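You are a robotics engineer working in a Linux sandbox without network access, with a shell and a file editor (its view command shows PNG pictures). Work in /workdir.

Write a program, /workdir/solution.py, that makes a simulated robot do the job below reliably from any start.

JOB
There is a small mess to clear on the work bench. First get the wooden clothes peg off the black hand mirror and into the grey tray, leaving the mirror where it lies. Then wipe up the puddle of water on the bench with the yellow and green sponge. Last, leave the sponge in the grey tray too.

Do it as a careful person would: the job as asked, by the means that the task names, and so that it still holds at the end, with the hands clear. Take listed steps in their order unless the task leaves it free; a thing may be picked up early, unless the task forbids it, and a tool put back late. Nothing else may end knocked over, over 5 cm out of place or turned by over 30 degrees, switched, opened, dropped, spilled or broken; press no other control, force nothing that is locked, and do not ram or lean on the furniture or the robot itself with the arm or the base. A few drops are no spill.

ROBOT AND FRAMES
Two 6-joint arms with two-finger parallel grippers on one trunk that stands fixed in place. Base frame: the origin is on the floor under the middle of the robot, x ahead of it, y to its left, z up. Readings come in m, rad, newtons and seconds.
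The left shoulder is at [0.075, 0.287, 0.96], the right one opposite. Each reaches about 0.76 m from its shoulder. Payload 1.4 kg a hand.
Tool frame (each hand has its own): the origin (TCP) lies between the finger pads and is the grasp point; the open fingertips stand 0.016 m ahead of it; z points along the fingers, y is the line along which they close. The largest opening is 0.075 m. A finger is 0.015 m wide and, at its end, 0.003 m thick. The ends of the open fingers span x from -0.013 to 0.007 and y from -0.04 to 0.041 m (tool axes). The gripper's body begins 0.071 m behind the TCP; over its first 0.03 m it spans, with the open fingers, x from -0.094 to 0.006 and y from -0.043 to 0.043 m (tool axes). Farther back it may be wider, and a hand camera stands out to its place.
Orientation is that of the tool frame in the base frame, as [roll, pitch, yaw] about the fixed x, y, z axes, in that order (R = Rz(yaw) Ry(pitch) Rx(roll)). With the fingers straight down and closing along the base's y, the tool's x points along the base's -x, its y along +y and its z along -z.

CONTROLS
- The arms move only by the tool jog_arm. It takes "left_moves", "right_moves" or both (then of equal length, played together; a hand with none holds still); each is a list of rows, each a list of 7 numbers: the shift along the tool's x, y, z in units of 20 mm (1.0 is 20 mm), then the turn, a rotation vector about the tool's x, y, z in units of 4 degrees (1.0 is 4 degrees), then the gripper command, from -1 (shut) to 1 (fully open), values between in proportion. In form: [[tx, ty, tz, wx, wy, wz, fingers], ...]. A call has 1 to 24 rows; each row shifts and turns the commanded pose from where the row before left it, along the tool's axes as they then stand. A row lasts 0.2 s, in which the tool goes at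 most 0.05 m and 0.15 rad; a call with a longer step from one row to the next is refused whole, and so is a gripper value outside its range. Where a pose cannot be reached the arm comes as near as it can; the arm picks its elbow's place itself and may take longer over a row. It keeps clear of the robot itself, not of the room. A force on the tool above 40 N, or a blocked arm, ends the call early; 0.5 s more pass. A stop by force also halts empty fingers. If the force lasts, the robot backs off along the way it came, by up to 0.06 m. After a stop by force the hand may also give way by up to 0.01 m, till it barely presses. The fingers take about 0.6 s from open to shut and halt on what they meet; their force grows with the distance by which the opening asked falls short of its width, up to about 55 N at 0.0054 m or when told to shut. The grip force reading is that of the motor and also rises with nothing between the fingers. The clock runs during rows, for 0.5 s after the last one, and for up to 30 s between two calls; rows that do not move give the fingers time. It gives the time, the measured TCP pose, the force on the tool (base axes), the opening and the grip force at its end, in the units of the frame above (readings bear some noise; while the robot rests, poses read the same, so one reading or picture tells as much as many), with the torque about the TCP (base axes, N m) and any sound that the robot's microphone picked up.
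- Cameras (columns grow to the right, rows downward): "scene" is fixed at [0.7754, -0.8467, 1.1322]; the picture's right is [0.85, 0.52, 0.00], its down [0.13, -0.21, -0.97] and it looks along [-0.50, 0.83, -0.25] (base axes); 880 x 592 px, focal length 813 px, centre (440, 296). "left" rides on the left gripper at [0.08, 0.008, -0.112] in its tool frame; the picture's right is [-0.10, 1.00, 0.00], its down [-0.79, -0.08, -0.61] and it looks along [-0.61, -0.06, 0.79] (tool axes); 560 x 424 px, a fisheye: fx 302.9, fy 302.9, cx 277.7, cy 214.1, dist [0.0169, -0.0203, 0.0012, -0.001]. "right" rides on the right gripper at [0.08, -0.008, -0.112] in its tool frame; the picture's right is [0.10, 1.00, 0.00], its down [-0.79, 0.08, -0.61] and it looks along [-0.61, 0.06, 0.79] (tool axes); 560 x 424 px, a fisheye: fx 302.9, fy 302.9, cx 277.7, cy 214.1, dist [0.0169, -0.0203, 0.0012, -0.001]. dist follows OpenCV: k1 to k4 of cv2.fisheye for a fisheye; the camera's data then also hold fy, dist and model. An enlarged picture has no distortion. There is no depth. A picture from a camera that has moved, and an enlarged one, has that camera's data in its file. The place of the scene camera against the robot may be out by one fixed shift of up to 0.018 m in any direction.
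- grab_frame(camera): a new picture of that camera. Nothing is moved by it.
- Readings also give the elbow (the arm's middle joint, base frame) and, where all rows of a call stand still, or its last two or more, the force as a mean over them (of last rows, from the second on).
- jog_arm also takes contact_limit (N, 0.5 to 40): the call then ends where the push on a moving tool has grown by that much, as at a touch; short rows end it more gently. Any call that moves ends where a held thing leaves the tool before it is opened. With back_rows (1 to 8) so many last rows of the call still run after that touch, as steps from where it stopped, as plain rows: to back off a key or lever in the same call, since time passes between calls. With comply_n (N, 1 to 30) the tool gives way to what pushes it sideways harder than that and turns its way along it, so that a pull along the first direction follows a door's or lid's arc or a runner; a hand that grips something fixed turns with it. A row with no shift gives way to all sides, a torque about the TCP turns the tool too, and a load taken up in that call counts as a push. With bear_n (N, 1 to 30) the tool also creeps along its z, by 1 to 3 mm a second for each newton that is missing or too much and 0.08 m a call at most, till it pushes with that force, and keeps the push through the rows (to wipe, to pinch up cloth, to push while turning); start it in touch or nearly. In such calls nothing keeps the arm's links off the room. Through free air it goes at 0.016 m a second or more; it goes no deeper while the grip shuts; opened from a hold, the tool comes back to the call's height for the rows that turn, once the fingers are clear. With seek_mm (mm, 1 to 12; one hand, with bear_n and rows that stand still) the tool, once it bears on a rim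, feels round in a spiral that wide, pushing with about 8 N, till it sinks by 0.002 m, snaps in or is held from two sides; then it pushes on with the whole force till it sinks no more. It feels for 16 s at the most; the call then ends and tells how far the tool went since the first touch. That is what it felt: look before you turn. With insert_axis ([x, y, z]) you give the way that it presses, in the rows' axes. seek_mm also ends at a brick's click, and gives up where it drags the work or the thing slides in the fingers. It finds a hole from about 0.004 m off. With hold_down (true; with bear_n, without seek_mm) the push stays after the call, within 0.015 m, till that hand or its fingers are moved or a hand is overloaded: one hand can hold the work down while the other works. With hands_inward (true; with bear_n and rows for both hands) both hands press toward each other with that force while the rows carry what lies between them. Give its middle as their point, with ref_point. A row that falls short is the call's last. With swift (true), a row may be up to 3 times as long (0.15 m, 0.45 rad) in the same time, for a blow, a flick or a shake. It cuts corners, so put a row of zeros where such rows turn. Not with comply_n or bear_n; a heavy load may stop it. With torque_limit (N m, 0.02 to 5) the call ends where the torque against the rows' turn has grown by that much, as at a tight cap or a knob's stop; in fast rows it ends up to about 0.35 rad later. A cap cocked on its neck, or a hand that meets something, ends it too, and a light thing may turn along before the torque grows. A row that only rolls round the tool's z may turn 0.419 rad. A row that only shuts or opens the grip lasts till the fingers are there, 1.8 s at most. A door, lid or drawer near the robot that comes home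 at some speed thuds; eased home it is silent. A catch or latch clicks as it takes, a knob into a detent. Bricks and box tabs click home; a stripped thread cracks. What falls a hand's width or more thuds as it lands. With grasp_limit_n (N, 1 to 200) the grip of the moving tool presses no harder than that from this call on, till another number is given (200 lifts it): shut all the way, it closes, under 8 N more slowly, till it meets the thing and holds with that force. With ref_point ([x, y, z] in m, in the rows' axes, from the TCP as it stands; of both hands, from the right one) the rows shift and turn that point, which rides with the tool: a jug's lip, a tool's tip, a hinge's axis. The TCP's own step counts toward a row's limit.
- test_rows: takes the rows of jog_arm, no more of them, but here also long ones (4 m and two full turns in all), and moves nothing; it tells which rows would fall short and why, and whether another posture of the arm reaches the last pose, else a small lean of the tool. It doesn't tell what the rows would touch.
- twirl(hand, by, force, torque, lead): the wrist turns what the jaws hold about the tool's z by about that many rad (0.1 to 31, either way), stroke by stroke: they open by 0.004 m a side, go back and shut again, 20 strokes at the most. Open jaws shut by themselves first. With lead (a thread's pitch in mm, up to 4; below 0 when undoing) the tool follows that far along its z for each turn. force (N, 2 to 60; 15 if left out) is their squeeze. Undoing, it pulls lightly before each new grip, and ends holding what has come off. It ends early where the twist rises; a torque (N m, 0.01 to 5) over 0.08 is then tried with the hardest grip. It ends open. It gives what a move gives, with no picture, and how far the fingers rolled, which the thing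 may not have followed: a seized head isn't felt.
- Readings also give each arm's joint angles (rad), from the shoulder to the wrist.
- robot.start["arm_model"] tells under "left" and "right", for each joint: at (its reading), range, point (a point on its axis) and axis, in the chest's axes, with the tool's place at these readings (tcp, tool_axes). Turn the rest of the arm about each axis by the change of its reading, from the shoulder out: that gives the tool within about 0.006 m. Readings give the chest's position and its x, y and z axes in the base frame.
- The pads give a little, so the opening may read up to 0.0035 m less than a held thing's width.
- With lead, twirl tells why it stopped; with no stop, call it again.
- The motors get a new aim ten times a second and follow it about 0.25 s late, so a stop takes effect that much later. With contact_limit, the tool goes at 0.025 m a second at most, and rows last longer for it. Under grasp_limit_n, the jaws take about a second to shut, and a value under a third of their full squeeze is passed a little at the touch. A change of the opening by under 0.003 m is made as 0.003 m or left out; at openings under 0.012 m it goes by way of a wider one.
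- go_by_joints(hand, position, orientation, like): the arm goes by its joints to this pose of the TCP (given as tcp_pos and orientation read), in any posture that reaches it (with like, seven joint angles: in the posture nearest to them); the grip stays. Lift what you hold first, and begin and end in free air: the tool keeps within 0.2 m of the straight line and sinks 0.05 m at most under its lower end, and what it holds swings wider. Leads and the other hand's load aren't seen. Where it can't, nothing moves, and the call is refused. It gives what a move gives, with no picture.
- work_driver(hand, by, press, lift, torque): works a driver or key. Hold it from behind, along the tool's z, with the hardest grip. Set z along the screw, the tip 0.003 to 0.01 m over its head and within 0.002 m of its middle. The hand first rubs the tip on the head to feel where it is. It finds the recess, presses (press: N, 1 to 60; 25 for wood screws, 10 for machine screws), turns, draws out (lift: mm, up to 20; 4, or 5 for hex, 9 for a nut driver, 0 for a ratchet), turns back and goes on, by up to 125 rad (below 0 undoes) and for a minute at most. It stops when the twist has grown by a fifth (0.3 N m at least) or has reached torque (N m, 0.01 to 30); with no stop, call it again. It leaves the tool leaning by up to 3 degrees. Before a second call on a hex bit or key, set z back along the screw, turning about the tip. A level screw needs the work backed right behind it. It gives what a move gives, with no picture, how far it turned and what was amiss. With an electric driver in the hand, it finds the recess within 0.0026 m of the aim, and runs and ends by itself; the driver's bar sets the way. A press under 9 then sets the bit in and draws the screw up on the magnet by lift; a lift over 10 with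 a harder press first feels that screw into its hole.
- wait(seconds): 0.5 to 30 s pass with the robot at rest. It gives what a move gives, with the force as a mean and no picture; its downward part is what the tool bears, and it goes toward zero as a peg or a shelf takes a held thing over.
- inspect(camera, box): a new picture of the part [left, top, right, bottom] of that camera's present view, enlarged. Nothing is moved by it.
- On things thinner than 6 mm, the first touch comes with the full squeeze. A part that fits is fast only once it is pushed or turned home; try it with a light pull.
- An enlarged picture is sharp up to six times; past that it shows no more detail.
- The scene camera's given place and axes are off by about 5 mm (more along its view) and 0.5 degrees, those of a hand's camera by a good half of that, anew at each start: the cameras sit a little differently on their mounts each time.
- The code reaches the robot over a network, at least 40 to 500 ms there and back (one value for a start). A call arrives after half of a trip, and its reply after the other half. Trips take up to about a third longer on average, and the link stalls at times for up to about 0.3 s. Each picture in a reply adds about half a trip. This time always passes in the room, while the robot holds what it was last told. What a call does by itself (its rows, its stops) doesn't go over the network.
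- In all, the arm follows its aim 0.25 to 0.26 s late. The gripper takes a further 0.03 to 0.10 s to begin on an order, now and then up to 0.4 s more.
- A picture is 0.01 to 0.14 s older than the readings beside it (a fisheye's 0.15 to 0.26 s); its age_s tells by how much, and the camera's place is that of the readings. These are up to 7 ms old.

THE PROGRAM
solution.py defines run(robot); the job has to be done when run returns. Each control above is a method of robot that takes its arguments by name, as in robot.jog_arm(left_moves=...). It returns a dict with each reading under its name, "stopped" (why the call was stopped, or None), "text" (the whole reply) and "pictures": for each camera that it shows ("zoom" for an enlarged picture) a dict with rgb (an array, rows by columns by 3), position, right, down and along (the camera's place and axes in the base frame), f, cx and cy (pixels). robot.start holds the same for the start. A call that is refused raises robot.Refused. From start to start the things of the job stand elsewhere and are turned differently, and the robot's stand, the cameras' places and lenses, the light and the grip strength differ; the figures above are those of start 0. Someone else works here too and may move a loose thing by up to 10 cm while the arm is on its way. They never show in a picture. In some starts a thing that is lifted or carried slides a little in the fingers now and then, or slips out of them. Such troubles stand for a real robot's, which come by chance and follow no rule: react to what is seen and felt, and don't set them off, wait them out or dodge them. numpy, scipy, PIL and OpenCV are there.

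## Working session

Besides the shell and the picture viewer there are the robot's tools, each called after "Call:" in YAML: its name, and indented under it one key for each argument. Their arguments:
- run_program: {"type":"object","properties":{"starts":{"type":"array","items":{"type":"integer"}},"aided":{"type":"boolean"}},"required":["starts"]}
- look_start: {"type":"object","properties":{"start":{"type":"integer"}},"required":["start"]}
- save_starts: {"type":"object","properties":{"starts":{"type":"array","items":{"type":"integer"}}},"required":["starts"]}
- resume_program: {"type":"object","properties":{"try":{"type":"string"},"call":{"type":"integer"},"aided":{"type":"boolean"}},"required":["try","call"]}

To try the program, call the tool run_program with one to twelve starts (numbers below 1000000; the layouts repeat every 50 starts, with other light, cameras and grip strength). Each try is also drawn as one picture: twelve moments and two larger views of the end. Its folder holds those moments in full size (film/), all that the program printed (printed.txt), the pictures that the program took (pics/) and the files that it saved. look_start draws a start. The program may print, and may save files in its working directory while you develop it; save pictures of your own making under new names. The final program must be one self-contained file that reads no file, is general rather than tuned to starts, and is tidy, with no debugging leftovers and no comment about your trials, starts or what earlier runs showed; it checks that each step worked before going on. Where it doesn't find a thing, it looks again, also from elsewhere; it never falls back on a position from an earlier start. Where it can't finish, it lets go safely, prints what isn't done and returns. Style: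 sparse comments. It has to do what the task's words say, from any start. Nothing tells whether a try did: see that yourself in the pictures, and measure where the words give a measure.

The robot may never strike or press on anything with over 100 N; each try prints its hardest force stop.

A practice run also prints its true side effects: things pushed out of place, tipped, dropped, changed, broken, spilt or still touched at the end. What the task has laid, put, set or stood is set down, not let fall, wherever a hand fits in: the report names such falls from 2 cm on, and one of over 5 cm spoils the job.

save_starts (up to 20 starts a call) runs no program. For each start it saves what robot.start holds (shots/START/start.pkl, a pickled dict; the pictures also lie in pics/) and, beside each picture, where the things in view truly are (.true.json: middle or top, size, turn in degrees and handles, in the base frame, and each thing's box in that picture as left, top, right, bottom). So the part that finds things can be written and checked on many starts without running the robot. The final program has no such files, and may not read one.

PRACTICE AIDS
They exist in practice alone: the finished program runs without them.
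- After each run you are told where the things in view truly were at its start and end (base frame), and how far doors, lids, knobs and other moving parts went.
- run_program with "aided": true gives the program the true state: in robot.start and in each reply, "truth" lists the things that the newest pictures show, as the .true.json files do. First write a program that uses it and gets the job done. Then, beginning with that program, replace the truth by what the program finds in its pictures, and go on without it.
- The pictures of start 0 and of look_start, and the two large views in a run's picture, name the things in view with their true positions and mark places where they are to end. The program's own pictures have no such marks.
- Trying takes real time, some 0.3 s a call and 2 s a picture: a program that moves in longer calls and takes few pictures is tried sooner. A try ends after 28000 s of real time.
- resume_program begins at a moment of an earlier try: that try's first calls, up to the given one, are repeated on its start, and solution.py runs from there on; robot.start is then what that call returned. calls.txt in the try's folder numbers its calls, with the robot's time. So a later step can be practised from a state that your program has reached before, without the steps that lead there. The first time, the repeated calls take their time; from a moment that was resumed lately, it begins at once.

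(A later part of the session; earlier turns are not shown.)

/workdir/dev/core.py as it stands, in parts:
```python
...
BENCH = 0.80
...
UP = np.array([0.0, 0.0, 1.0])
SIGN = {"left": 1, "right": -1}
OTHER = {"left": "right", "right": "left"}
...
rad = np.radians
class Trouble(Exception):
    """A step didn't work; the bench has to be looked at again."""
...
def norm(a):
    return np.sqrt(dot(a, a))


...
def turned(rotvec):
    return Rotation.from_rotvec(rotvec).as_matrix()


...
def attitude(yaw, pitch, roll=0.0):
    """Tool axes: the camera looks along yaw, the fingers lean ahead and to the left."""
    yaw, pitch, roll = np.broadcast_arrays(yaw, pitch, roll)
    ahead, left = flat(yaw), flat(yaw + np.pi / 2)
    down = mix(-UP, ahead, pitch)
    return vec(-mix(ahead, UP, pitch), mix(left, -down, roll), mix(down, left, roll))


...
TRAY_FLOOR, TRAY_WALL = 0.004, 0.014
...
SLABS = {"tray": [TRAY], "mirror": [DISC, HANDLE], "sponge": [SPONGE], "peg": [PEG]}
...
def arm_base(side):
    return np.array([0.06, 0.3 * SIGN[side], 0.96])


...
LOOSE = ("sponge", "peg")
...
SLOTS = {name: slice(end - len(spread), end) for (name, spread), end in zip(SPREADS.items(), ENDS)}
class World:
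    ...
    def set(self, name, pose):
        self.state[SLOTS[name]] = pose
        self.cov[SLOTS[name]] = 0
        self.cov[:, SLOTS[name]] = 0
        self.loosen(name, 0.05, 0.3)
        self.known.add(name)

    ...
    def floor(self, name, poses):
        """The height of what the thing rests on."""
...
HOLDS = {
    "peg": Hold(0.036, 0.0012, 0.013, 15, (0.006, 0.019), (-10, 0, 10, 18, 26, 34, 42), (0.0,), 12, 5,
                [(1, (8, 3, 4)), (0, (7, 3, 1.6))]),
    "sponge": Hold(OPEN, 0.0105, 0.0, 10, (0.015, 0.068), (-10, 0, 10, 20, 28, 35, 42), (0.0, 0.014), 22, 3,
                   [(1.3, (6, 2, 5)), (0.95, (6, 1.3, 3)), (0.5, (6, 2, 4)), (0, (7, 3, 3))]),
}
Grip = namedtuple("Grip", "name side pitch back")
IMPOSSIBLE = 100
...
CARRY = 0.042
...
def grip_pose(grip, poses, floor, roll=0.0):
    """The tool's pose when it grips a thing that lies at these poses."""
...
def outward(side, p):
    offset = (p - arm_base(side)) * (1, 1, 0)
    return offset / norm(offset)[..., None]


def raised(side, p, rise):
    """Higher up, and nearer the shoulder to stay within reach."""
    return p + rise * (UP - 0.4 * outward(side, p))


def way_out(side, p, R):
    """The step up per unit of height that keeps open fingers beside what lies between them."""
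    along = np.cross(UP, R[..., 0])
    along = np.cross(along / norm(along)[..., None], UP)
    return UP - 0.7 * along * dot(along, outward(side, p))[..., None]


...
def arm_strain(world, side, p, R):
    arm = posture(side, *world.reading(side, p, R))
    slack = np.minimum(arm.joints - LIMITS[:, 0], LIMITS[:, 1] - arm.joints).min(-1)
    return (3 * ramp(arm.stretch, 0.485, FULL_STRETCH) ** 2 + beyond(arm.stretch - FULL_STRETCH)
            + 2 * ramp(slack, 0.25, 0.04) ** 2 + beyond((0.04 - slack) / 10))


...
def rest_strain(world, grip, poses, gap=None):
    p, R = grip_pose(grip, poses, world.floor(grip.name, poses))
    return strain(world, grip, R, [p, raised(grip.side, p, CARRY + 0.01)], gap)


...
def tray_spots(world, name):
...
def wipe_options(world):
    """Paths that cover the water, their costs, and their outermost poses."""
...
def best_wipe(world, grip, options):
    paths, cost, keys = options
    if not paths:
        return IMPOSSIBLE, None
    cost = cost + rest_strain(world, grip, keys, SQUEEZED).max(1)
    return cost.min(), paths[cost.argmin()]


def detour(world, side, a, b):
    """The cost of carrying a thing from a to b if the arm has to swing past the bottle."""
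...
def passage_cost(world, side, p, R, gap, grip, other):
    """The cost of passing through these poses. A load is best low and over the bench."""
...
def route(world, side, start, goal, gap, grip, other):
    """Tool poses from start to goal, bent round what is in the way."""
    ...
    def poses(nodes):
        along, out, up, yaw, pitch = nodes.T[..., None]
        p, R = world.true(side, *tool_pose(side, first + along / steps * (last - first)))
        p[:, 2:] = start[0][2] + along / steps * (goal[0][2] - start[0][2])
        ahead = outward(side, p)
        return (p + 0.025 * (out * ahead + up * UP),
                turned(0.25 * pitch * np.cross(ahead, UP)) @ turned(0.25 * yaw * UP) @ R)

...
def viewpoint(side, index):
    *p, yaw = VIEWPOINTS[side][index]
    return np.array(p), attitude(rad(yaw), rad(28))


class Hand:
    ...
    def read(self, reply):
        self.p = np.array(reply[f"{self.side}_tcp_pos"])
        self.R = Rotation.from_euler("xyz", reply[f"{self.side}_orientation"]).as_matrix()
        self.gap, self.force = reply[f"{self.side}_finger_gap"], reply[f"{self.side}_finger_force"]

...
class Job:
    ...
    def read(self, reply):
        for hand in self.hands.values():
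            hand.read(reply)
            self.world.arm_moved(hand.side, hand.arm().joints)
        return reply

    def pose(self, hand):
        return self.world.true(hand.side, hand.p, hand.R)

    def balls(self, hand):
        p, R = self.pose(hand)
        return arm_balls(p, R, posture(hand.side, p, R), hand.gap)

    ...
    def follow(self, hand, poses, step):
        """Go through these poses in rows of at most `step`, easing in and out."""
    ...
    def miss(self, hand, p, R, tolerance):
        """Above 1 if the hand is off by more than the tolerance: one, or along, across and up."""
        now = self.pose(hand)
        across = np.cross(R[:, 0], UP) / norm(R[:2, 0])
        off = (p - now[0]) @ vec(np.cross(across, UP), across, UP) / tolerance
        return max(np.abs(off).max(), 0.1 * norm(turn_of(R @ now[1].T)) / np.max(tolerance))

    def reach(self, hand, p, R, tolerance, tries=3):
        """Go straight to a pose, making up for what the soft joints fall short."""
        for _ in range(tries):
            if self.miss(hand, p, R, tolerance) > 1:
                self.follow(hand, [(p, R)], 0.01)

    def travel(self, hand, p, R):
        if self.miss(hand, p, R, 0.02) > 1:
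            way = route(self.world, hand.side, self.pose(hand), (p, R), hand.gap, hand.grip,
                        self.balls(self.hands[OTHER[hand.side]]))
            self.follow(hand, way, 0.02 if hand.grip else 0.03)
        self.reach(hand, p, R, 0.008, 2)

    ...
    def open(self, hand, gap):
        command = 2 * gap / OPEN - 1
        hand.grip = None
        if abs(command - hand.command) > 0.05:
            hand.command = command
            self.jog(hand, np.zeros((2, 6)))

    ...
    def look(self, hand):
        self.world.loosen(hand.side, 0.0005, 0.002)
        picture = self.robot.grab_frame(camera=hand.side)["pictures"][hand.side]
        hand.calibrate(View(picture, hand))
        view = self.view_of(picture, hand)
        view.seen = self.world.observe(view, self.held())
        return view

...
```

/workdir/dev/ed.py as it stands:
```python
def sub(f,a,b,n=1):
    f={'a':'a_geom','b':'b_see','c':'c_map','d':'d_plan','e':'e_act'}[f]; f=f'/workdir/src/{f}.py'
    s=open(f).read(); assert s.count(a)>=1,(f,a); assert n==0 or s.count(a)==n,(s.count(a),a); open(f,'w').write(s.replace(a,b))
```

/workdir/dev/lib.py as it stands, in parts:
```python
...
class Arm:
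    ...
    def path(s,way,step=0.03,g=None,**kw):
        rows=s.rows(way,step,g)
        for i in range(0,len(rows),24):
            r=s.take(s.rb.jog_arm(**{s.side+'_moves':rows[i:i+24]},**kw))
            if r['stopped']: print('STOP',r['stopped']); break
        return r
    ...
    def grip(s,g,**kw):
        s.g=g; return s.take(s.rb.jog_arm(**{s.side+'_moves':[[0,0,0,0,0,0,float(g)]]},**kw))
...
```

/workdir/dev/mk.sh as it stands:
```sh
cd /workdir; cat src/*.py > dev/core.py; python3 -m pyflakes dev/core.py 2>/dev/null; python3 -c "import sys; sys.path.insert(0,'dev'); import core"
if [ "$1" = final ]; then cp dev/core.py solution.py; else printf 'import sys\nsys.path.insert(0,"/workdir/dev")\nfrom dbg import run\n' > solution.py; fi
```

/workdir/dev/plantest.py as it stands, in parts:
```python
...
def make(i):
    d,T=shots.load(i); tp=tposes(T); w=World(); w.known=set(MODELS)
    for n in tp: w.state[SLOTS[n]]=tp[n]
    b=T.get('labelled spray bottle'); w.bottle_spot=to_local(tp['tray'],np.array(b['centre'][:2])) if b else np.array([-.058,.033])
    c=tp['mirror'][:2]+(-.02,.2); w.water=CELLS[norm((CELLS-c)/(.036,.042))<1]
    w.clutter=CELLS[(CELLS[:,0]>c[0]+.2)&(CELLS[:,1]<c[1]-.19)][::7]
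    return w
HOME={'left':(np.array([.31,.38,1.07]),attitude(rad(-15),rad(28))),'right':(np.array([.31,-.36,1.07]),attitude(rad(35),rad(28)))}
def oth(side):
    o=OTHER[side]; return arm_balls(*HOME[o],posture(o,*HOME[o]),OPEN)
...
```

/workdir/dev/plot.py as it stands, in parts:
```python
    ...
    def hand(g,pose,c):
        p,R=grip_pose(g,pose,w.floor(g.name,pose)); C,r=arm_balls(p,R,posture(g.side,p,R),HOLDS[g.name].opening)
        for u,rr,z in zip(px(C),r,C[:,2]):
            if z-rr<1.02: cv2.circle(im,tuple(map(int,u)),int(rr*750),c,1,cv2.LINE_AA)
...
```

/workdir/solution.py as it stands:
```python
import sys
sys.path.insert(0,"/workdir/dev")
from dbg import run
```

```bash
cd /workdir; cat dev/plantest.py; python3 - <<'E'
import sys; sys.path.insert(0,'dev')
from ed import sub
sub('e',"""    def travel(self, hand, p, R):
        if self.miss(hand, p, R, 0.02) > 1:
            way = route(self.world, hand.side, self.pose(hand), (p, R), hand.gap, hand.grip,
                        self.balls(self.hands[OTHER[hand.side]]))
            self.follow(hand, way, 0.02 if hand.grip else 0.03)
""","""    def travel(self, hand, p, R):
        if self.miss(hand, p, R, 0.02) > 1:
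            way = find_way(self.world, hand.side, self.pose(hand), (p, R), hand.gap, hand.grip,
                           self.balls(self.hands[OTHER[hand.side]]))
            self.follow(hand, way, 0.02 if hand.grip else 0.03)
""")
sub('d','''    """Tool poses from start to goal, bent round what is in the way."""''','''    """Tool poses from start to goal, bent round what is in the way; None if they can't be."""''')
sub('d',"""    if cost.max() > max(IMPOSSIBLE, cost[0] + 10, cost[-1] + 10):
        raise Trouble("no clear way for the arm")
    return list(zip(*poses(path)))[1:-1] + [goal]
""",'''    if cost.max() <= max(IMPOSSIBLE, cost[0] + 10, cost[-1] + 10):
        return list(zip(*poses(path)))[1:-1] + [goal]


def stopovers(side, start, goal):
    """Poses to either side of both ends of a way, with the arm swung and drawn in."""
    for swing, inward in ((0.2, 0.0), (0.4, 0.05), (0.6, 0.1)):
        for (p, R), sign in product((start, goal), (SIGN[side], -SIGN[side])):
            turn = turned(-sign * swing * UP)
            yield arm_base(side) + turn @ (raised(side, p, 0.02) - inward * outward(side, p) - arm_base(side)), turn @ R


def find_way(world, side, start, goal, gap, grip, other):
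    """A route, through a stopover if there is no direct one."""
    def leg(a, b):
        return route(world, side, a, b, gap, grip, other)

    way = leg(start, goal)
    for p, R in stopovers(side, start, goal):
        if way:
            return way
        if arm_strain(world, side, p, R) + passage_cost(world, side, p[None], R[None], gap, grip, other) < 30:
            there = leg(start, (p, R))
            onward = there and leg((p, R), goal)
            way = onward and there + onward
    if way:
        return way
    raise Trouble("no clear way for the arm")
''')
E
bash dev/mk.sh
```

```text
import sys; sys.path.insert(0,'/workdir/dev')
from off import *; import shots
def make(i):
    d,T=shots.load(i); tp=tposes(T); w=World(); w.known=set(MODELS)
    for n in tp: w.state[SLOTS[n]]=tp[n]
    b=T.get('labelled spray bottle'); w.bottle_spot=to_local(tp['tray'],np.array(b['centre'][:2])) if b else np.array([-.058,.033])
    c=tp['mirror'][:2]+(-.02,.2); w.water=CELLS[norm((CELLS-c)/(.036,.042))<1]
    w.clutter=CELLS[(CELLS[:,0]>c[0]+.2)&(CELLS[:,1]<c[1]-.19)][::7]
    return w
HOME={'left':(np.array([.31,.38,1.07]),attitude(rad(-15),rad(28))),'right':(np.array([.31,-.36,1.07]),attitude(rad(35),rad(28)))}
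def oth(side):
    o=OTHER[side]; return arm_balls(*HOME[o],posture(o,*HOME[o]),OPEN)
def sim(w,name):
    line=''
    rel=0
    for k in range(5):
        P=plan(w,name,rel)
        if P is None: return line+' NONE'
        if P.kind=='drag':
            line+=f' drag:{P.grip.side[0]}{norm((P.spot-w[name])[:2])*100:.0f}/{np.degrees(P.spot[2]-w[name][2]):.0f}[{P.cost:.0f}]'; w.state[SLOTS[name]]=P.spot; rel+=.5; continue
        g=P.grip; c,pose,roll=pick_options(w,g); p,R=grip_pose(g,pose,w.floor(name,pose),roll)
        line+=f' {g.side[0]}{np.degrees(g.pitch):.0f}/{np.degrees(roll):.0f}{"b" if g.back else ""}[{c:.0f},{P.cost:.0f}]'
        stops=[P.spot]
        if P.wipe:
            c,path=best_wipe(w,g,wipe_options(w)); line+=f' w{c:.0f}'; stops=[path[0],P.spot]
        try:
            route(w,g.side,HOME[g.side],(raised(g.side,entry(g,p,R),.03),R),OPEN,None,oth(g.side)); cur=(raised(g.side,p,CARRY),R)
            for s in stops:
                p,R=grip_pose(g,s,w.floor(name,s)); nxt=(raised(g.side,p,CARRY),R); way=route(w,g.side,cur,nxt,.03,g,oth(g.side))
                h=max((pp+load_points(g)@RR.T)[:,2].min() for pp,RR in way)-BENCH; f=min(pp[0] for pp,RR in way)-w['front'][0]
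                if h>.06 or f<.03: line+=f' h{h*100:.0f}f{f*100:.0f}'
                cur=nxt
                if len(stops)==2 and s is stops[0]: p,R=grip_pose(g,path[-1],BENCH); cur=(raised(g.side,p,CARRY),R)
        except Trouble as e: line+=' NOROUTE'
        w.state[SLOTS[name]]=P.spot
        rel+=1
        if P.wipe: w.water=w.water[:0]
        if P.kind=='tray': return line
    return line
if __name__=='__main__':
    for i in range(int(sys.argv[1]),int(sys.argv[2])):
        w=make(i); t=time.time(); w.sponge_spot=sponge_spot(w); print(i,'peg',sim(w,'peg').ljust(36),'sponge',sim(w,'sponge'),'%.0fs'%(time.time()-t),flush=True)
```

```bash
cd /workdir; python3 - <<'E'
import sys; sys.path.insert(0,'dev')
from ed import sub
sub('d',"""    for p, R in stopovers(side, start, goal):
        if way:
            return way
        if arm_strain(world, side, p, R) + passage_cost(world, side, p[None], R[None], gap, grip, other) < 30:
            there = leg(start, (p, R))
            onward = there and leg((p, R), goal)
            way = onward and there + onward
    if way:
        return way
    raise""","""    if way:
        return way
    for p, R in stopovers(side, start, goal):
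        if arm_strain(world, side, p, R) + passage_cost(world, side, p[None], R[None], gap, grip, other) < 30:
            there = leg(start, (p, R))
            onward = there and leg((p, R), goal)
            if onward:
                return there + onward
    raise""")
s=open('dev/plantest.py').read().replace('route(w','find_way(w'); open('dev/plantest.py','w').write(s)
E
bash dev/mk.sh; cat > dev/waytest.py <<'E'
from plantest import *
rng=np.random.default_rng(int(sys.argv[1])); n=f1=f2=0; t0=time.time()
while time.time()-t0<200:
    i=int(rng.integers(30)); w=make(i); name=rng.choice(LOOSE); hold=HOLDS[name]
    w.state[SLOTS['tray']]+=rng.normal(0,(.008,.008,.05))
    g=Grip(name,rng.choice(['left','left','right']),rad(rng.choice(hold.pitches)),rng.choice(hold.backs))
    poses,cost=tray_spots(w,name); cost=cost+rest_strain(w,g,poses)+detour(w,g.side,w.water.mean(0),poses)
    ok=np.flatnonzero(cost<min(cost.min()+3,14))
    if not len(ok): continue
    s=poses[rng.choice(ok)]; p,R=grip_pose(g,s,w.floor(name,s))
    top=p+(SLABS[name][0].height+.024-(p[2]-BENCH-TRAY_FLOOR))*way_out(g.side,p,R); top=raised(g.side,top,.035)
    c,path=best_wipe(w,g,wipe_options(w)); tests=[('park',(top,R),HOME[g.side],hold.opening,None)]
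    if c<30:
        q,Q=grip_pose(g,path[-1],BENCH); tests.append(('load',(raised(g.side,q,CARRY),Q),(raised(g.side,p,CARRY),R),.05,g))
    for tag,a,b,gap,gg in tests:
        n+=1
        if not route(w,g.side,a,b,gap,gg,oth(g.side)):
            f1+=1; t=time.time()
            try: find_way(w,g.side,a,b,gap,gg,oth(g.side)); print('via',tag,i,name,g.side,round(np.degrees(g.pitch)),'%.1fs'%(time.time()-t))
            except Trouble: f2+=1; print('FAIL',tag,i,g,s,'%.1fs'%(time.time()-t))
print(n,f1,f2)
E
cd dev; export OMP_NUM_THREADS=1 OPENBLAS_NUM_THREADS=1; python3 waytest.py 1 > ../tmp/w1.txt & python3 waytest.py 2 > ../tmp/w2.txt; wait; cat ../tmp/w1.txt ../tmp/w2.txt | sort | tail -40
```

```text
585 9 2
604 5 1
FAIL park 22 Grip(name=np.str_('sponge'), side=np.str_('left'), pitch=np.float64(0.0), back=np.float64(0.014)) [ 0.552  0.232 -1.277] 1.3s
FAIL park 25 Grip(name=np.str_('peg'), side=np.str_('left'), pitch=np.float64(0.0), back=np.float64(0.0)) [0.515 0.151 0.516] 1.6s
FAIL park 25 Grip(name=np.str_('sponge'), side=np.str_('left'), pitch=np.float64(0.17453292519943295), back=np.float64(0.0)) [0.546 0.154 0.29 ] 2.0s
via load 22 sponge left 0 1.7s
via park 2 sponge left -10 0.3s
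via park 20 peg left 0 0.4s
via park 22 sponge left -10 0.6s
via park 25 peg left 10 0.6s
via park 25 sponge left 10 1.6s
via park 27 peg left 10 0.5s
via park 27 sponge left 0 0.4s
via park 27 sponge left 0 0.4s
via park 5 sponge left 0 0.4s
via park 5 sponge left 10 0.4s
```

```bash
cd /workdir/dev; cat > waydbg.py <<'E'
from plantest import *
for i,name,pitch,back,s in ((22,'sponge',0,.014,[0.552,0.232,-1.277]),(25,'peg',0,0,[0.515,0.151,0.516]),(25,'sponge',10,0,[0.546,0.154,0.29])):
    w=make(i); g=Grip(name,'left',rad(pitch),back); s=np.array(s); p,R=grip_pose(g,s,BENCH+TRAY_FLOOR)
    top=p+(SLABS[name][0].height+.024-(p[2]-BENCH-TRAY_FLOOR))*way_out(g.side,p,R); top=raised(g.side,top,.035); gap=HOLDS[name].opening
    c=lambda p,R:arm_strain(w,'left',p,R)+passage_cost(w,'left',p[None],R[None],gap,None,oth('left'))
    print(i,'bottle',w.bottle,'top',top,'cost',c(top,R),'rest',rest_strain(w,g,s[None]),'direct',bool(route(w,'left',(top,R),HOME['left'],gap,None,oth('left'))))
    for q,Q in list(stopovers('left',(top,R),HOME['left']))+[viewpoint('left',0)]:
        print('  ',q,c(q,Q),bool(route(w,'left',(top,R),(q,Q),gap,None,oth('left'))),bool(route(w,'left',(q,Q),HOME['left'],gap,None,oth('left'))))
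E
python3 waydbg.py
```

```text
22 bottle [0.454 0.303] top [0.532 0.255 0.895] cost [159.431] rest [194.527] direct False
   [0.506 0.164 0.915] [113.757] True True
   [0.523 0.348 0.915] [423.637] True True
   [0.313 0.328 1.09 ] [0.369] False True
   [0.282 0.424 1.09 ] [0.369] False True
   [0.426 0.102 0.915] [0.] True True
   [0.457 0.424 0.915] [307.21] True True
   [0.264 0.282 1.09 ] [1.101] False True
   [0.215 0.433 1.09 ] [16.062] False True
   [0.341 0.065 0.915] [0.] True True
   [0.38  0.477 0.915] [1.279] False True
   [0.208 0.256 1.09 ] [142.791] False True
   [0.155 0.422 1.09 ] [145.466] False True
   [0.33 0.1  1.07] [0.] False True
25 bottle [0.424 0.208] top [0.494 0.151 0.875] cost [133.033] rest [133.878] direct False
   [0.449 0.072 0.895] [2.559] True True
   [0.507 0.241 0.895] [253.85] True True
   [0.313 0.328 1.09 ] [0.369] False True
   [0.282 0.424 1.09 ] [0.369] False True
   [0.359 0.033 0.895] [0.] True True
   [0.46  0.328 0.895] [189.419] False True
   [0.264 0.282 1.09 ] [1.101] False True
   [0.215 0.433 1.09 ] [16.062] False True
   [0.27  0.019 0.895] [0.] True True
   [0.398 0.393 0.895] [0.] False True
   [0.208 0.256 1.09 ] [142.791] False True
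   [0.155 0.422 1.09 ] [145.466] False True
   [0.33 0.1  1.07] [0.] False True
25 bottle [0.424 0.208] top [0.516 0.153 0.895] cost [7.604] rest [7.592] direct False
   [0.471 0.07  0.915] [3.473] False True
   [0.528 0.248 0.915] [235.398] True True
   [0.313 0.328 1.09 ] [0.369] True True
   [0.282 0.424 1.09 ] [0.369] False True
   [0.379 0.025 0.915] [0.] False True
   [0.48  0.338 0.915] [123.222] False True
   [0.264 0.282 1.09 ] [1.101] False True
   [0.215 0.433 1.09 ] [16.062] False True
   [0.288 0.007 0.915] [0.] False True
   [0.416 0.406 0.915] [0.] False True
   [0.208 0.256 1.09 ] [142.791] False True
   [0.155 0.422 1.09 ] [145.466] True True
   [0.33 0.1  1.07] [0.] False True
```

```bash
cd /workdir; python3 - <<'E'
import sys; sys.path.insert(0,'dev')
from ed import sub
sub('d',"""                return there + onward
    raise Trouble("no clear way for the arm")
""","""                return there + onward
""")
sub('e',"""    def travel(self, hand, p, R):
        if self.miss(hand, p, R, 0.02) > 1:
            way = find_way(self.world, hand.side, self.pose(hand), (p, R), hand.gap, hand.grip,
                           self.balls(self.hands[OTHER[hand.side]]))
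            self.follow(hand, way, 0.02 if hand.grip else 0.03)
        self.reach(hand, p, R, 0.008, 2)
""",'''    def travel(self, hand, p, R):
        """Go round what is in the way; an empty hand that is hemmed in first backs out as it came."""
        while self.miss(hand, p, R, 0.02) > 1:
            way = find_way(self.world, hand.side, self.pose(hand), (p, R), hand.gap, hand.grip,
                           self.balls(self.hands[OTHER[hand.side]]))
            if way:
                hand.trail = [*way[::-1], self.pose(hand)]
                self.follow(hand, way, 0.02 if hand.grip else 0.03)
                break
            if hand.grip or not hand.trail:
                raise Trouble("no clear way for the arm")
            way, hand.trail = hand.trail, []
            self.follow(hand, way, 0.02)
        self.reach(hand, p, R, 0.008, 2)
''')
sub('e',"        self.open_views = []\n","        self.open_views, self.trail = [], []\n")
E
sed -i 's/try: find_way(w,g.side,a,b,gap,gg,oth(g.side));/try: assert find_way(w,g.side,a,b,gap,gg,oth(g.side));/; s/except Trouble: f2/except AssertionError: f2/' dev/waytest.py
echo "slip" > dev/fault; bash dev/mk.sh
```

```text
(no output)
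```

Call:
run_program:
  starts: [108,109,110,111,112,113,114,115]

```text
start 108: the program ran to its end; ended at 276 s after 175 calls; force stops 0; side effects: none; picture: runs/021_start108/film.png
truly, at the start (base frame, m): clothes peg middle [0.446, -0.2, 0.817], turned -90.0 degrees; tray middle [0.47, 0.234, 0.808], turned 102.0 degrees; sponge middle [0.552, 0.027, 0.816]; hand mirror middle [0.45, -0.2, 0.806], turned -90.0 degrees; labelled spray trigger middle [0.426, 0.162, 0.978], turned to -0.0 degrees (shut 0.0, open 22.0); labelled spray head middle [0.444, 0.168, 0.91], turned 19.0 degrees; labelled spray bottle middle [0.45, 0.17, 0.886], turned 19.0 degrees; beige jaw middle [0.454, -0.196, 0.817], turned to -0.0 degrees (shut 0.0, open 16.0); top left drawer middle [0.54, 0.135, 0.667], slid to 0.0 (shut 0.0, open 0.4)
truly, at the end (base frame, m): clothes peg middle [0.411, 0.297, 0.809], turned 57.0 degrees; tray middle [0.468, 0.236, 0.808], turned 103.0 degrees; sponge middle [0.483, 0.274, 0.82]; hand mirror middle [0.449, -0.201, 0.806], turned -90.0 degrees; labelled spray trigger middle [0.425, 0.162, 0.978], turned to -0.0 degrees (shut 0.0, open 22.0); labelled spray head middle [0.443, 0.169, 0.91], turned 20.0 degrees; beige jaw middle [0.403, 0.298, 0.809], turned to -0.0 degrees (shut 0.0, open 16.0); labelled spray bottle middle [0.449, 0.171, 0.886], turned 20.0 degrees
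truly, parts that move: labelled spray trigger turns from 0 (shut) to 22 (open) degrees: -0 at the start, -0 to -0 on the way, -0 at the end; beige jaw turns from 0 (shut) to 16 (open) degrees: -0 at the start, -0 to -0 on the way, -0 at the end; top left drawer slides from 0 (shut) to 400 (open) mm: 0 at the start, 0 to 0 on the way, 0 at the end; left cupboard door turns from 0 (shut) to 95 (open) degrees: 0 at the start, 0 to 0 on the way, 0 at the end; middle left drawer slides from 0 (shut) to 400 (open) mm: 0 at the start, 0 to 0 on the way, 0 at the end
Done: peg and sponge are in the tray, and the bench is dry.

start 109: the program ran to its end; ended at 192 s after 115 calls; force stops 0; side effects: none; picture: runs/021_start109/film.png
truly, at the start (base frame, m): clothes peg middle [0.446, -0.1, 0.817], turned -90.0 degrees; tray middle [0.47, 0.29, 0.808], turned -90.0 degrees; sponge middle [0.571, 0.005, 0.816]; hand mirror middle [0.45, -0.1, 0.806], turned -90.0 degrees; labelled spray head middle [0.509, 0.349, 0.91], turned -173.0 degrees; labelled spray trigger middle [0.528, 0.351, 0.978], turned to -0.0 degrees (shut 0.0, open 22.0); labelled spray bottle middle [0.503, 0.348, 0.886], turned -173.0 degrees; beige jaw middle [0.454, -0.096, 0.817], turned to -0.0 degrees (shut 0.0, open 16.0)
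truly, at the end (base frame, m): clothes peg middle [0.484, 0.241, 0.809], turned 73.0 degrees; tray middle [0.47, 0.29, 0.808], turned -90.0 degrees; sponge middle [0.432, 0.253, 0.82]; hand mirror middle [0.45, -0.1, 0.806], turned -90.0 degrees; labelled spray head middle [0.509, 0.349, 0.91], turned -173.0 degrees; labelled spray trigger middle [0.528, 0.351, 0.978], turned to -0.0 degrees (shut 0.0, open 22.0); labelled spray bottle middle [0.503, 0.348, 0.886], turned -173.0 degrees; beige jaw middle [0.49, 0.235, 0.809], turned to -0.0 degrees (shut 0.0, open 16.0)
truly, parts that move: labelled spray trigger turns from 0 (shut) to 22 (open) degrees: -0 at the start, -0 to -0 on the way, -0 at the end; beige jaw turns from 0 (shut) to 16 (open) degrees: -0 at the start, -0 to -0 on the way, -0 at the end; top left drawer slides from 0 (shut) to 400 (open) mm: 0 at the start, 0 to 0 on the way, 0 at the end; left cupboard door turns from 0 (shut) to 95 (open) degrees: 0 at the start, 0 to 0 on the way, 0 at the end; middle left drawer slides from 0 (shut) to 400 (open) mm: 0 at the start, 0 to 0 on the way, 0 at the end
the peg slipped out of the fingers; looking again
Done: peg and sponge are in the tray, and the bench is dry.

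start 110: the program ran to its end; ended at 301 s after 194 calls; force stops 0; side effects: none; picture: runs/021_start110/film.png
truly, at the start (base frame, m): clothes peg middle [0.446, -0.15, 0.817], turned -90.0 degrees; tray middle [0.446, 0.286, 0.808], turned -171.0 degrees; sponge middle [0.561, 0.043, 0.816]; hand mirror middle [0.45, -0.15, 0.806], turned -90.0 degrees; labelled spray trigger middle [0.515, 0.238, 0.978], turned to -0.0 degrees (shut 0.0, open 22.0); labelled spray head middle [0.51, 0.256, 0.91], turned 106.0 degrees; labelled spray bottle middle [0.509, 0.262, 0.886], turned 106.0 degrees; beige jaw middle [0.454, -0.146, 0.817], turned to -0.0 degrees (shut 0.0, open 16.0); top left drawer middle [0.54, 0.185, 0.667], slid to 0.0 (shut 0.0, open 0.4)
truly, at the end (base frame, m): clothes peg middle [0.412, 0.324, 0.809], turned -6.0 degrees; tray middle [0.446, 0.286, 0.808], turned -171.0 degrees; sponge middle [0.398, 0.252, 0.82]; hand mirror middle [0.45, -0.15, 0.806], turned -90.0 degrees; labelled spray head middle [0.51, 0.256, 0.91], turned 106.0 degrees; labelled spray trigger middle [0.516, 0.238, 0.978], turned to -0.0 degrees (shut 0.0, open 22.0); beige jaw middle [0.409, 0.332, 0.809], turned to -0.0 degrees (shut 0.0, open 16.0); labelled spray bottle middle [0.509, 0.262, 0.886], turned 106.0 degrees
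truly, parts that move: labelled spray trigger turns from 0 (shut) to 22 (open) degrees: -0 at the start, -0 to -0 on the way, -0 at the end; beige jaw turns from 0 (shut) to 16 (open) degrees: -0 at the start, -0 to -0 on the way, -0 at the end; top left drawer slides from 0 (shut) to 400 (open) mm: 0 at the start, 0 to 0 on the way, 0 at the end; left cupboard door turns from 0 (shut) to 95 (open) degrees: 0 at the start, 0 to 0 on the way, 0 at the end; middle left drawer slides from 0 (shut) to 400 (open) mm: 0 at the start, 0 to 0 on the way, 0 at the end
the sponge slipped out of the fingers; looking again
Done: peg and sponge are in the tray, and the bench is dry.

start 111: the program ran to its end; ended at 308 s after 194 calls; force stops 0; side effects: none; picture: runs/021_start111/film.png
truly, at the start (base frame, m): clothes peg middle [0.446, -0.15, 0.817], turned -90.0 degrees; tray middle [0.466, 0.267, 0.808], turned 88.0 degrees; sponge middle [0.582, 0.009, 0.816]; hand mirror middle [0.45, -0.15, 0.806], turned -90.0 degrees; labelled spray trigger middle [0.406, 0.208, 0.978], turned to -0.0 degrees (shut 0.0, open 22.0); labelled spray head middle [0.425, 0.209, 0.91], turned 5.0 degrees; labelled spray bottle middle [0.431, 0.21, 0.886], turned 5.0 degrees; beige jaw middle [0.454, -0.146, 0.817], turned to -0.0 degrees (shut 0.0, open 16.0); top left drawer middle [0.54, 0.185, 0.667], slid to 0.0 (shut 0.0, open 0.4)
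truly, at the end (base frame, m): clothes peg middle [0.514, 0.325, 0.809], turned -93.0 degrees; tray middle [0.466, 0.267, 0.808], turned 88.0 degrees; sponge middle [0.454, 0.317, 0.82]; hand mirror middle [0.45, -0.15, 0.806], turned -90.0 degrees; labelled spray trigger middle [0.406, 0.208, 0.978], turned to -0.0 degrees (shut 0.0, open 22.0); labelled spray head middle [0.425, 0.209, 0.91], turned 5.0 degrees; labelled spray bottle middle [0.431, 0.21, 0.886], turned 5.0 degrees; beige jaw middle [0.522, 0.328, 0.809], turned to -0.0 degrees (shut 0.0, open 16.0)
truly, parts that move: labelled spray trigger turns from 0 (shut) to 22 (open) degrees: -0 at the start, -0 to -0 on the way, -0 at the end; beige jaw turns from 0 (shut) to 16 (open) degrees: -0 at the start, -0 to -0 on the way, -0 at the end; top left drawer slides from 0 (shut) to 400 (open) mm: 0 at the start, 0 to 0 on the way, 0 at the end; left cupboard door turns from 0 (shut) to 95 (open) degrees: 0 at the start, 0 to 0 on the way, 0 at the end; middle left drawer slides from 0 (shut) to 400 (open) mm: 0 at the start, 0 to 0 on the way, 0 at the end
the sponge slipped out of the fingers; looking again
Done: peg and sponge are in the tray, and the bench is dry.

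start 112: the program ran to its end; ended at 248 s after 177 calls; force stops 0; side effects: none; picture: runs/021_start112/film.png
truly, at the start (base frame, m): clothes peg middle [0.496, -0.15, 0.817], turned -90.0 degrees; tray middle [0.52, 0.24, 0.808], turned -90.0 degrees; sponge middle [0.589, 0.013, 0.816]; hand mirror middle [0.5, -0.15, 0.806], turned -90.0 degrees; labelled spray head middle [0.559, 0.299, 0.91], turned -173.0 degrees; labelled spray trigger middle [0.578, 0.301, 0.978], turned to -0.0 degrees (shut 0.0, open 22.0); labelled spray bottle middle [0.553, 0.298, 0.886], turned -173.0 degrees; beige jaw middle [0.504, -0.146, 0.817], turned to -0.0 degrees (shut 0.0, open 16.0); top left drawer middle [0.59, 0.185, 0.667], slid to 0.0 (shut 0.0, open 0.4)
truly, at the end (base frame, m): clothes peg middle [0.564, 0.164, 0.809], turned 60.0 degrees; tray middle [0.52, 0.24, 0.808], turned -90.0 degrees; sponge middle [0.493, 0.202, 0.82]; hand mirror middle [0.5, -0.151, 0.806], turned -91.0 degrees; labelled spray head middle [0.559, 0.299, 0.91], turned -173.0 degrees; labelled spray trigger middle [0.578, 0.301, 0.978], turned to -0.0 degrees (shut 0.0, open 22.0); labelled spray bottle middle [0.553, 0.298, 0.886], turned -173.0 degrees; beige jaw middle [0.556, 0.165, 0.809], turned to -0.0 degrees (shut 0.0, open 16.0)
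truly, parts that move: labelled spray trigger turns from 0 (shut) to 22 (open) degrees: -0 at the start, -0 to -0 on the way, -0 at the end; beige jaw turns from 0 (shut) to 16 (open) degrees: -0 at the start, -0 to -0 on the way, -0 at the end; top left drawer slides from 0 (shut) to 400 (open) mm: 0 at the start, 0 to 0 on the way, 0 at the end; left cupboard door turns from 0 (shut) to 95 (open) degrees: 0 at the start, 0 to 0 on the way, 0 at the end; middle left drawer slides from 0 (shut) to 400 (open) mm: 0 at the start, 0 to 0 on the way, 0 at the end
the peg slipped out of the fingers; looking again
Done: peg and sponge are in the tray, and the bench is dry.

start 113: the program ran to its end; ended at 304 s after 170 calls; force stops 0; side effects: none; picture: runs/021_start113/film.png
truly, at the start (base frame, m): clothes peg middle [0.496, -0.15, 0.817], turned -90.0 degrees; tray middle [0.526, 0.269, 0.808], turned 92.0 degrees; sponge middle [0.643, -0.042, 0.816]; hand mirror middle [0.5, -0.15, 0.806], turned -90.0 degrees; labelled spray trigger middle [0.47, 0.206, 0.978], turned to -0.0 degrees (shut 0.0, open 22.0); labelled spray head middle [0.489, 0.209, 0.91], turned 9.0 degrees; labelled spray bottle middle [0.495, 0.21, 0.886], turned 9.0 degrees; beige jaw middle [0.504, -0.146, 0.817], turned to -0.0 degrees (shut 0.0, open 16.0)
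truly, at the end (base frame, m): clothes peg middle [0.575, 0.333, 0.807], turned -58.0 degrees; tray middle [0.525, 0.268, 0.808], turned 92.0 degrees; sponge middle [0.498, 0.315, 0.82]; hand mirror middle [0.498, -0.151, 0.806], turned -89.0 degrees; labelled spray trigger middle [0.47, 0.205, 0.978], turned to -0.0 degrees (shut 0.0, open 22.0); labelled spray head middle [0.489, 0.208, 0.91], turned 9.0 degrees; labelled spray bottle middle [0.495, 0.209, 0.886], turned 9.0 degrees; beige jaw middle [0.573, 0.336, 0.815], turned to -0.0 degrees (shut 0.0, open 16.0)
truly, parts that move: labelled spray trigger turns from 0 (shut) to 22 (open) degrees: -0 at the start, -0 to -0 on the way, -0 at the end; beige jaw turns from 0 (shut) to 16 (open) degrees: -0 at the start, -0 to -0 on the way, -0 at the end; top left drawer slides from 0 (shut) to 400 (open) mm: 0 at the start, 0 to 0 on the way, 0 at the end; left cupboard door turns from 0 (shut) to 95 (open) degrees: 0 at the start, 0 to 0 on the way, 0 at the end; middle left drawer slides from 0 (shut) to 400 (open) mm: 0 at the start, 0 to 0 on the way, 0 at the end
the peg slipped out of the fingers; looking again
Done: peg and sponge are in the tray, and the bench is dry.

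start 114: the program ran to its end; ended at 316 s after 189 calls; force stops 0; side effects: none; picture: runs/021_start114/film.png
truly, at the start (base frame, m): clothes peg middle [0.496, -0.15, 0.817], turned -90.0 degrees; tray middle [0.485, 0.279, 0.808], turned 116.0 degrees; sponge middle [0.625, -0.05, 0.816]; hand mirror middle [0.5, -0.15, 0.806], turned -90.0 degrees; labelled spray trigger middle [0.46, 0.198, 0.978], turned to -0.0 degrees (shut 0.0, open 22.0); labelled spray head middle [0.476, 0.209, 0.91], turned 33.0 degrees; labelled spray bottle middle [0.481, 0.212, 0.886], turned 33.0 degrees; beige jaw middle [0.504, -0.146, 0.817], turned to -0.0 degrees (shut 0.0, open 16.0)
truly, at the end (base frame, m): clothes peg middle [0.415, 0.311, 0.809], turned -65.0 degrees; tray middle [0.485, 0.279, 0.808], turned 116.0 degrees; sponge middle [0.495, 0.318, 0.82]; hand mirror middle [0.5, -0.15, 0.806], turned -90.0 degrees; labelled spray trigger middle [0.46, 0.198, 0.978], turned to -0.0 degrees (shut 0.0, open 22.0); labelled spray head middle [0.476, 0.209, 0.91], turned 33.0 degrees; beige jaw middle [0.42, 0.318, 0.809], turned to -0.0 degrees (shut 0.0, open 16.0); labelled spray bottle middle [0.481, 0.212, 0.886], turned 33.0 degrees
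truly, parts that move: labelled spray trigger turns from 0 (shut) to 22 (open) degrees: -0 at the start, -0 to -0 on the way, -0 at the end; beige jaw turns from 0 (shut) to 16 (open) degrees: -0 at the start, -0 to -0 on the way, -0 at the end; top left drawer slides from 0 (shut) to 400 (open) mm: 0 at the start, 0 to 0 on the way, 0 at the end; left cupboard door turns from 0 (shut) to 95 (open) degrees: 0 at the start, 0 to 0 on the way, 0 at the end; middle left drawer slides from 0 (shut) to 400 (open) mm: 0 at the start, 0 to 0 on the way, 0 at the end
Done: peg and sponge are in the tray, and the bench is dry.

start 115: the program ran to its end; ended at 238 s after 159 calls; force stops 0; side effects: none; picture: runs/021_start115/film.png
truly, at the start (base frame, m): clothes peg middle [0.446, -0.15, 0.817], turned -90.0 degrees; tray middle [0.415, 0.273, 0.808], turned -91.0 degrees; sponge middle [0.54, 0.05, 0.816]; hand mirror middle [0.45, -0.15, 0.806], turned -90.0 degrees; labelled spray head middle [0.455, 0.332, 0.91], turned -174.0 degrees; labelled spray trigger middle [0.474, 0.334, 0.978], turned to -0.0 degrees (shut 0.0, open 22.0); labelled spray bottle middle [0.449, 0.331, 0.886], turned -174.0 degrees; beige jaw middle [0.454, -0.146, 0.817], turned to -0.0 degrees (shut 0.0, open 16.0); top left drawer middle [0.54, 0.185, 0.667], slid to 0.0 (shut 0.0, open 0.4)
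truly, at the end (base frame, m): clothes peg middle [0.472, 0.211, 0.809], turned 75.0 degrees; tray middle [0.415, 0.273, 0.808], turned -90.0 degrees; sponge middle [0.384, 0.204, 0.82]; hand mirror middle [0.45, -0.15, 0.806], turned -90.0 degrees; labelled spray head middle [0.455, 0.332, 0.91], turned -173.0 degrees; labelled spray trigger middle [0.474, 0.334, 0.978], turned to -0.0 degrees (shut 0.0, open 22.0); labelled spray bottle middle [0.449, 0.331, 0.886], turned -173.0 degrees; beige jaw middle [0.464, 0.21, 0.809], turned to -0.0 degrees (shut 0.0, open 16.0)
truly, parts that move: labelled spray trigger turns from 0 (shut) to 22 (open) degrees: -0 at the start, -0 to -0 on the way, -0 at the end; beige jaw turns from 0 (shut) to 16 (open) degrees: -0 at the start, -0 to -0 on the way, -0 at the end; top left drawer slides from 0 (shut) to 400 (open) mm: 0 at the start, 0 to 0 on the way, 0 at the end; left cupboard door turns from 0 (shut) to 95 (open) degrees: 0 at the start, 0 to 0 on the way, 0 at the end; middle left drawer slides from 0 (shut) to 400 (open) mm: 0 at the start, 0 to 0 on the way, 0 at the end
Done: peg and sponge are in the tray, and the bench is dry.
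```

```bash
cd /workdir; python3 dev/sum.py 021
```

```text
108 |P bench:r10 |P tray:l10 |S drag:r45 |S wipe:l35 !!213s slip sponge row 15 of 24!! tray:l35 w0 w0 | 276s 173c 31l
109 |P tray:l34 !!61s slip peg row 1 of 4!! <69s the peg slipped out of the fingers> [87s moved peg [-20 16 -3]] |S wipe:l35b tray:l35b w0 w0 | 191s 113c 22l
110 |P tray:l34 |S !!123s slip sponge row 6 of 7!! <132s the sponge slipped out of the fingers> |S drag:r45 |S drag:r33 |S wipe:l28b tray:l28b w0 w0 | 301s 192c 38l
111 |P tray:l34 |S drag:r45 |S wipe:l35b !!159s slip sponge row 6 of 24!! <171s the sponge slipped out of the fingers> [201s moved sponge [-54 -59 -29]] |S wipe:l35b tray:l35b w0 w0 | 307s 192c 33l
112 |P bench:r10 !!50s slip peg row 3 of 4!! <58s the peg slipped out of the fingers> [77s moved peg [45 7 7]] |P tray:l34 |S wipe:l35b tray:l35b w0 w0 | 248s 175c 31l
113 |P bench:r10 !!57s slip peg row 1 of 4!! <66s the peg slipped out of the fingers> [83s moved peg [-28 5 -8]] |P tray:l-10 |S drag:r45 |S wipe:l35b tray:l35b w0 w0 | 303s 168c 31l
114 |P bench:r10 !!65s slip peg row 1 of 5!! |P tray:l26 |S drag:r45 |S wipe:l42b tray:l42b w0 w0 | 315s 187c 32l
115 |P tray:l42 |S wipe:l35 !!143s slip sponge row 4 of 24!! tray:l35 w50 wipe:l35 tray:l35 w0 [215s moved sponge [ -8 -22 15]] w0 | 238s 157c 24l
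```

```bash
cd /workdir; python3 - <<'E'
import glob,re,collections
C=collections.Counter(); P=collections.Counter()
for d in sorted(glob.glob('runs/0[12][0-9]_start*/log.txt')):
    if int(d[5:8])<14: continue
    kind=None; wait=None
    for l in open(d):
        t=l.split()
        if len(t)<2: continue
        if t[1]=='plan': m=re.search(r'kind (\w+)',l); kind=m and m[1]
        if t[1]=='PUT': wait=kind
        if t[1]=='WIPE': wait='wipe'
        if t[1]=='look' and wait:
            seen=''.join(x[0] for x in t[4:t.index('fix')]); C[wait,'t' in seen, len(seen)>0]+=1
            if wait=='tray' and 't' not in seen: print(d,l[:60])
            wait=None
print(C)
E
```

```text
runs/015_start64/log.txt   274  look 35 l p0.7 fix [ 3. 14. -2.] [-5.5 -4.2  7. ] tcp
Counter({('tray', True, True): 111, ('wipe', True, True): 47, ('bench', True, True): 27, ('wipe', False, True): 11, ('bench', False, True): 7, ('tray', False, True): 1})
```

```bash
cd /workdir; python3 - <<'E'
import sys; sys.path.insert(0,'dev')
from ed import sub
sub('e',"""        p, R = grip_pose(hand.grip, pose, self.world.floor(hand.grip.name, pose))
        self.travel(hand, raised(hand.side, p, CARRY), R)
        self.look(hand)
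        self.reach(""","""        world, name = self.world, hand.grip.name
        before, floor = deepcopy(world), world.floor(name, pose)
        p, R = grip_pose(hand.grip, pose, floor)
        self.travel(hand, raised(hand.side, p, CARRY), R)
        if "tray" not in self.look(hand).seen and floor > BENCH:
            self.look(self.other(hand))
        for other in set(SLABS) - {name}:
            if norm((world[other] - before[other])[:2]) > 0.03:
                raise Trouble(f"the {other} isn't where it was")
        self.reach(""")
sub('e',"""        self.reach(hand, raised(hand.side, p, lift), attitude(now[2], grip.pitch), 0.006, 2)
""","""        self.reach(hand, raised(hand.side, p, lift), attitude(now[2], grip.pitch), 0.006, 2)
        self.look(self.other(hand))
""")
sub('e',"self.hands[OTHER[hand.side]]","self.other(hand)",0)
sub('e',"""    def pose(self, hand):
""","""    def other(self, hand):
        return self.hands[OTHER[hand.side]]

    def pose(self, hand):
""")
E
echo "move tray tray mirror" > dev/fault; bash dev/mk.sh
```

```text
(no output)
```

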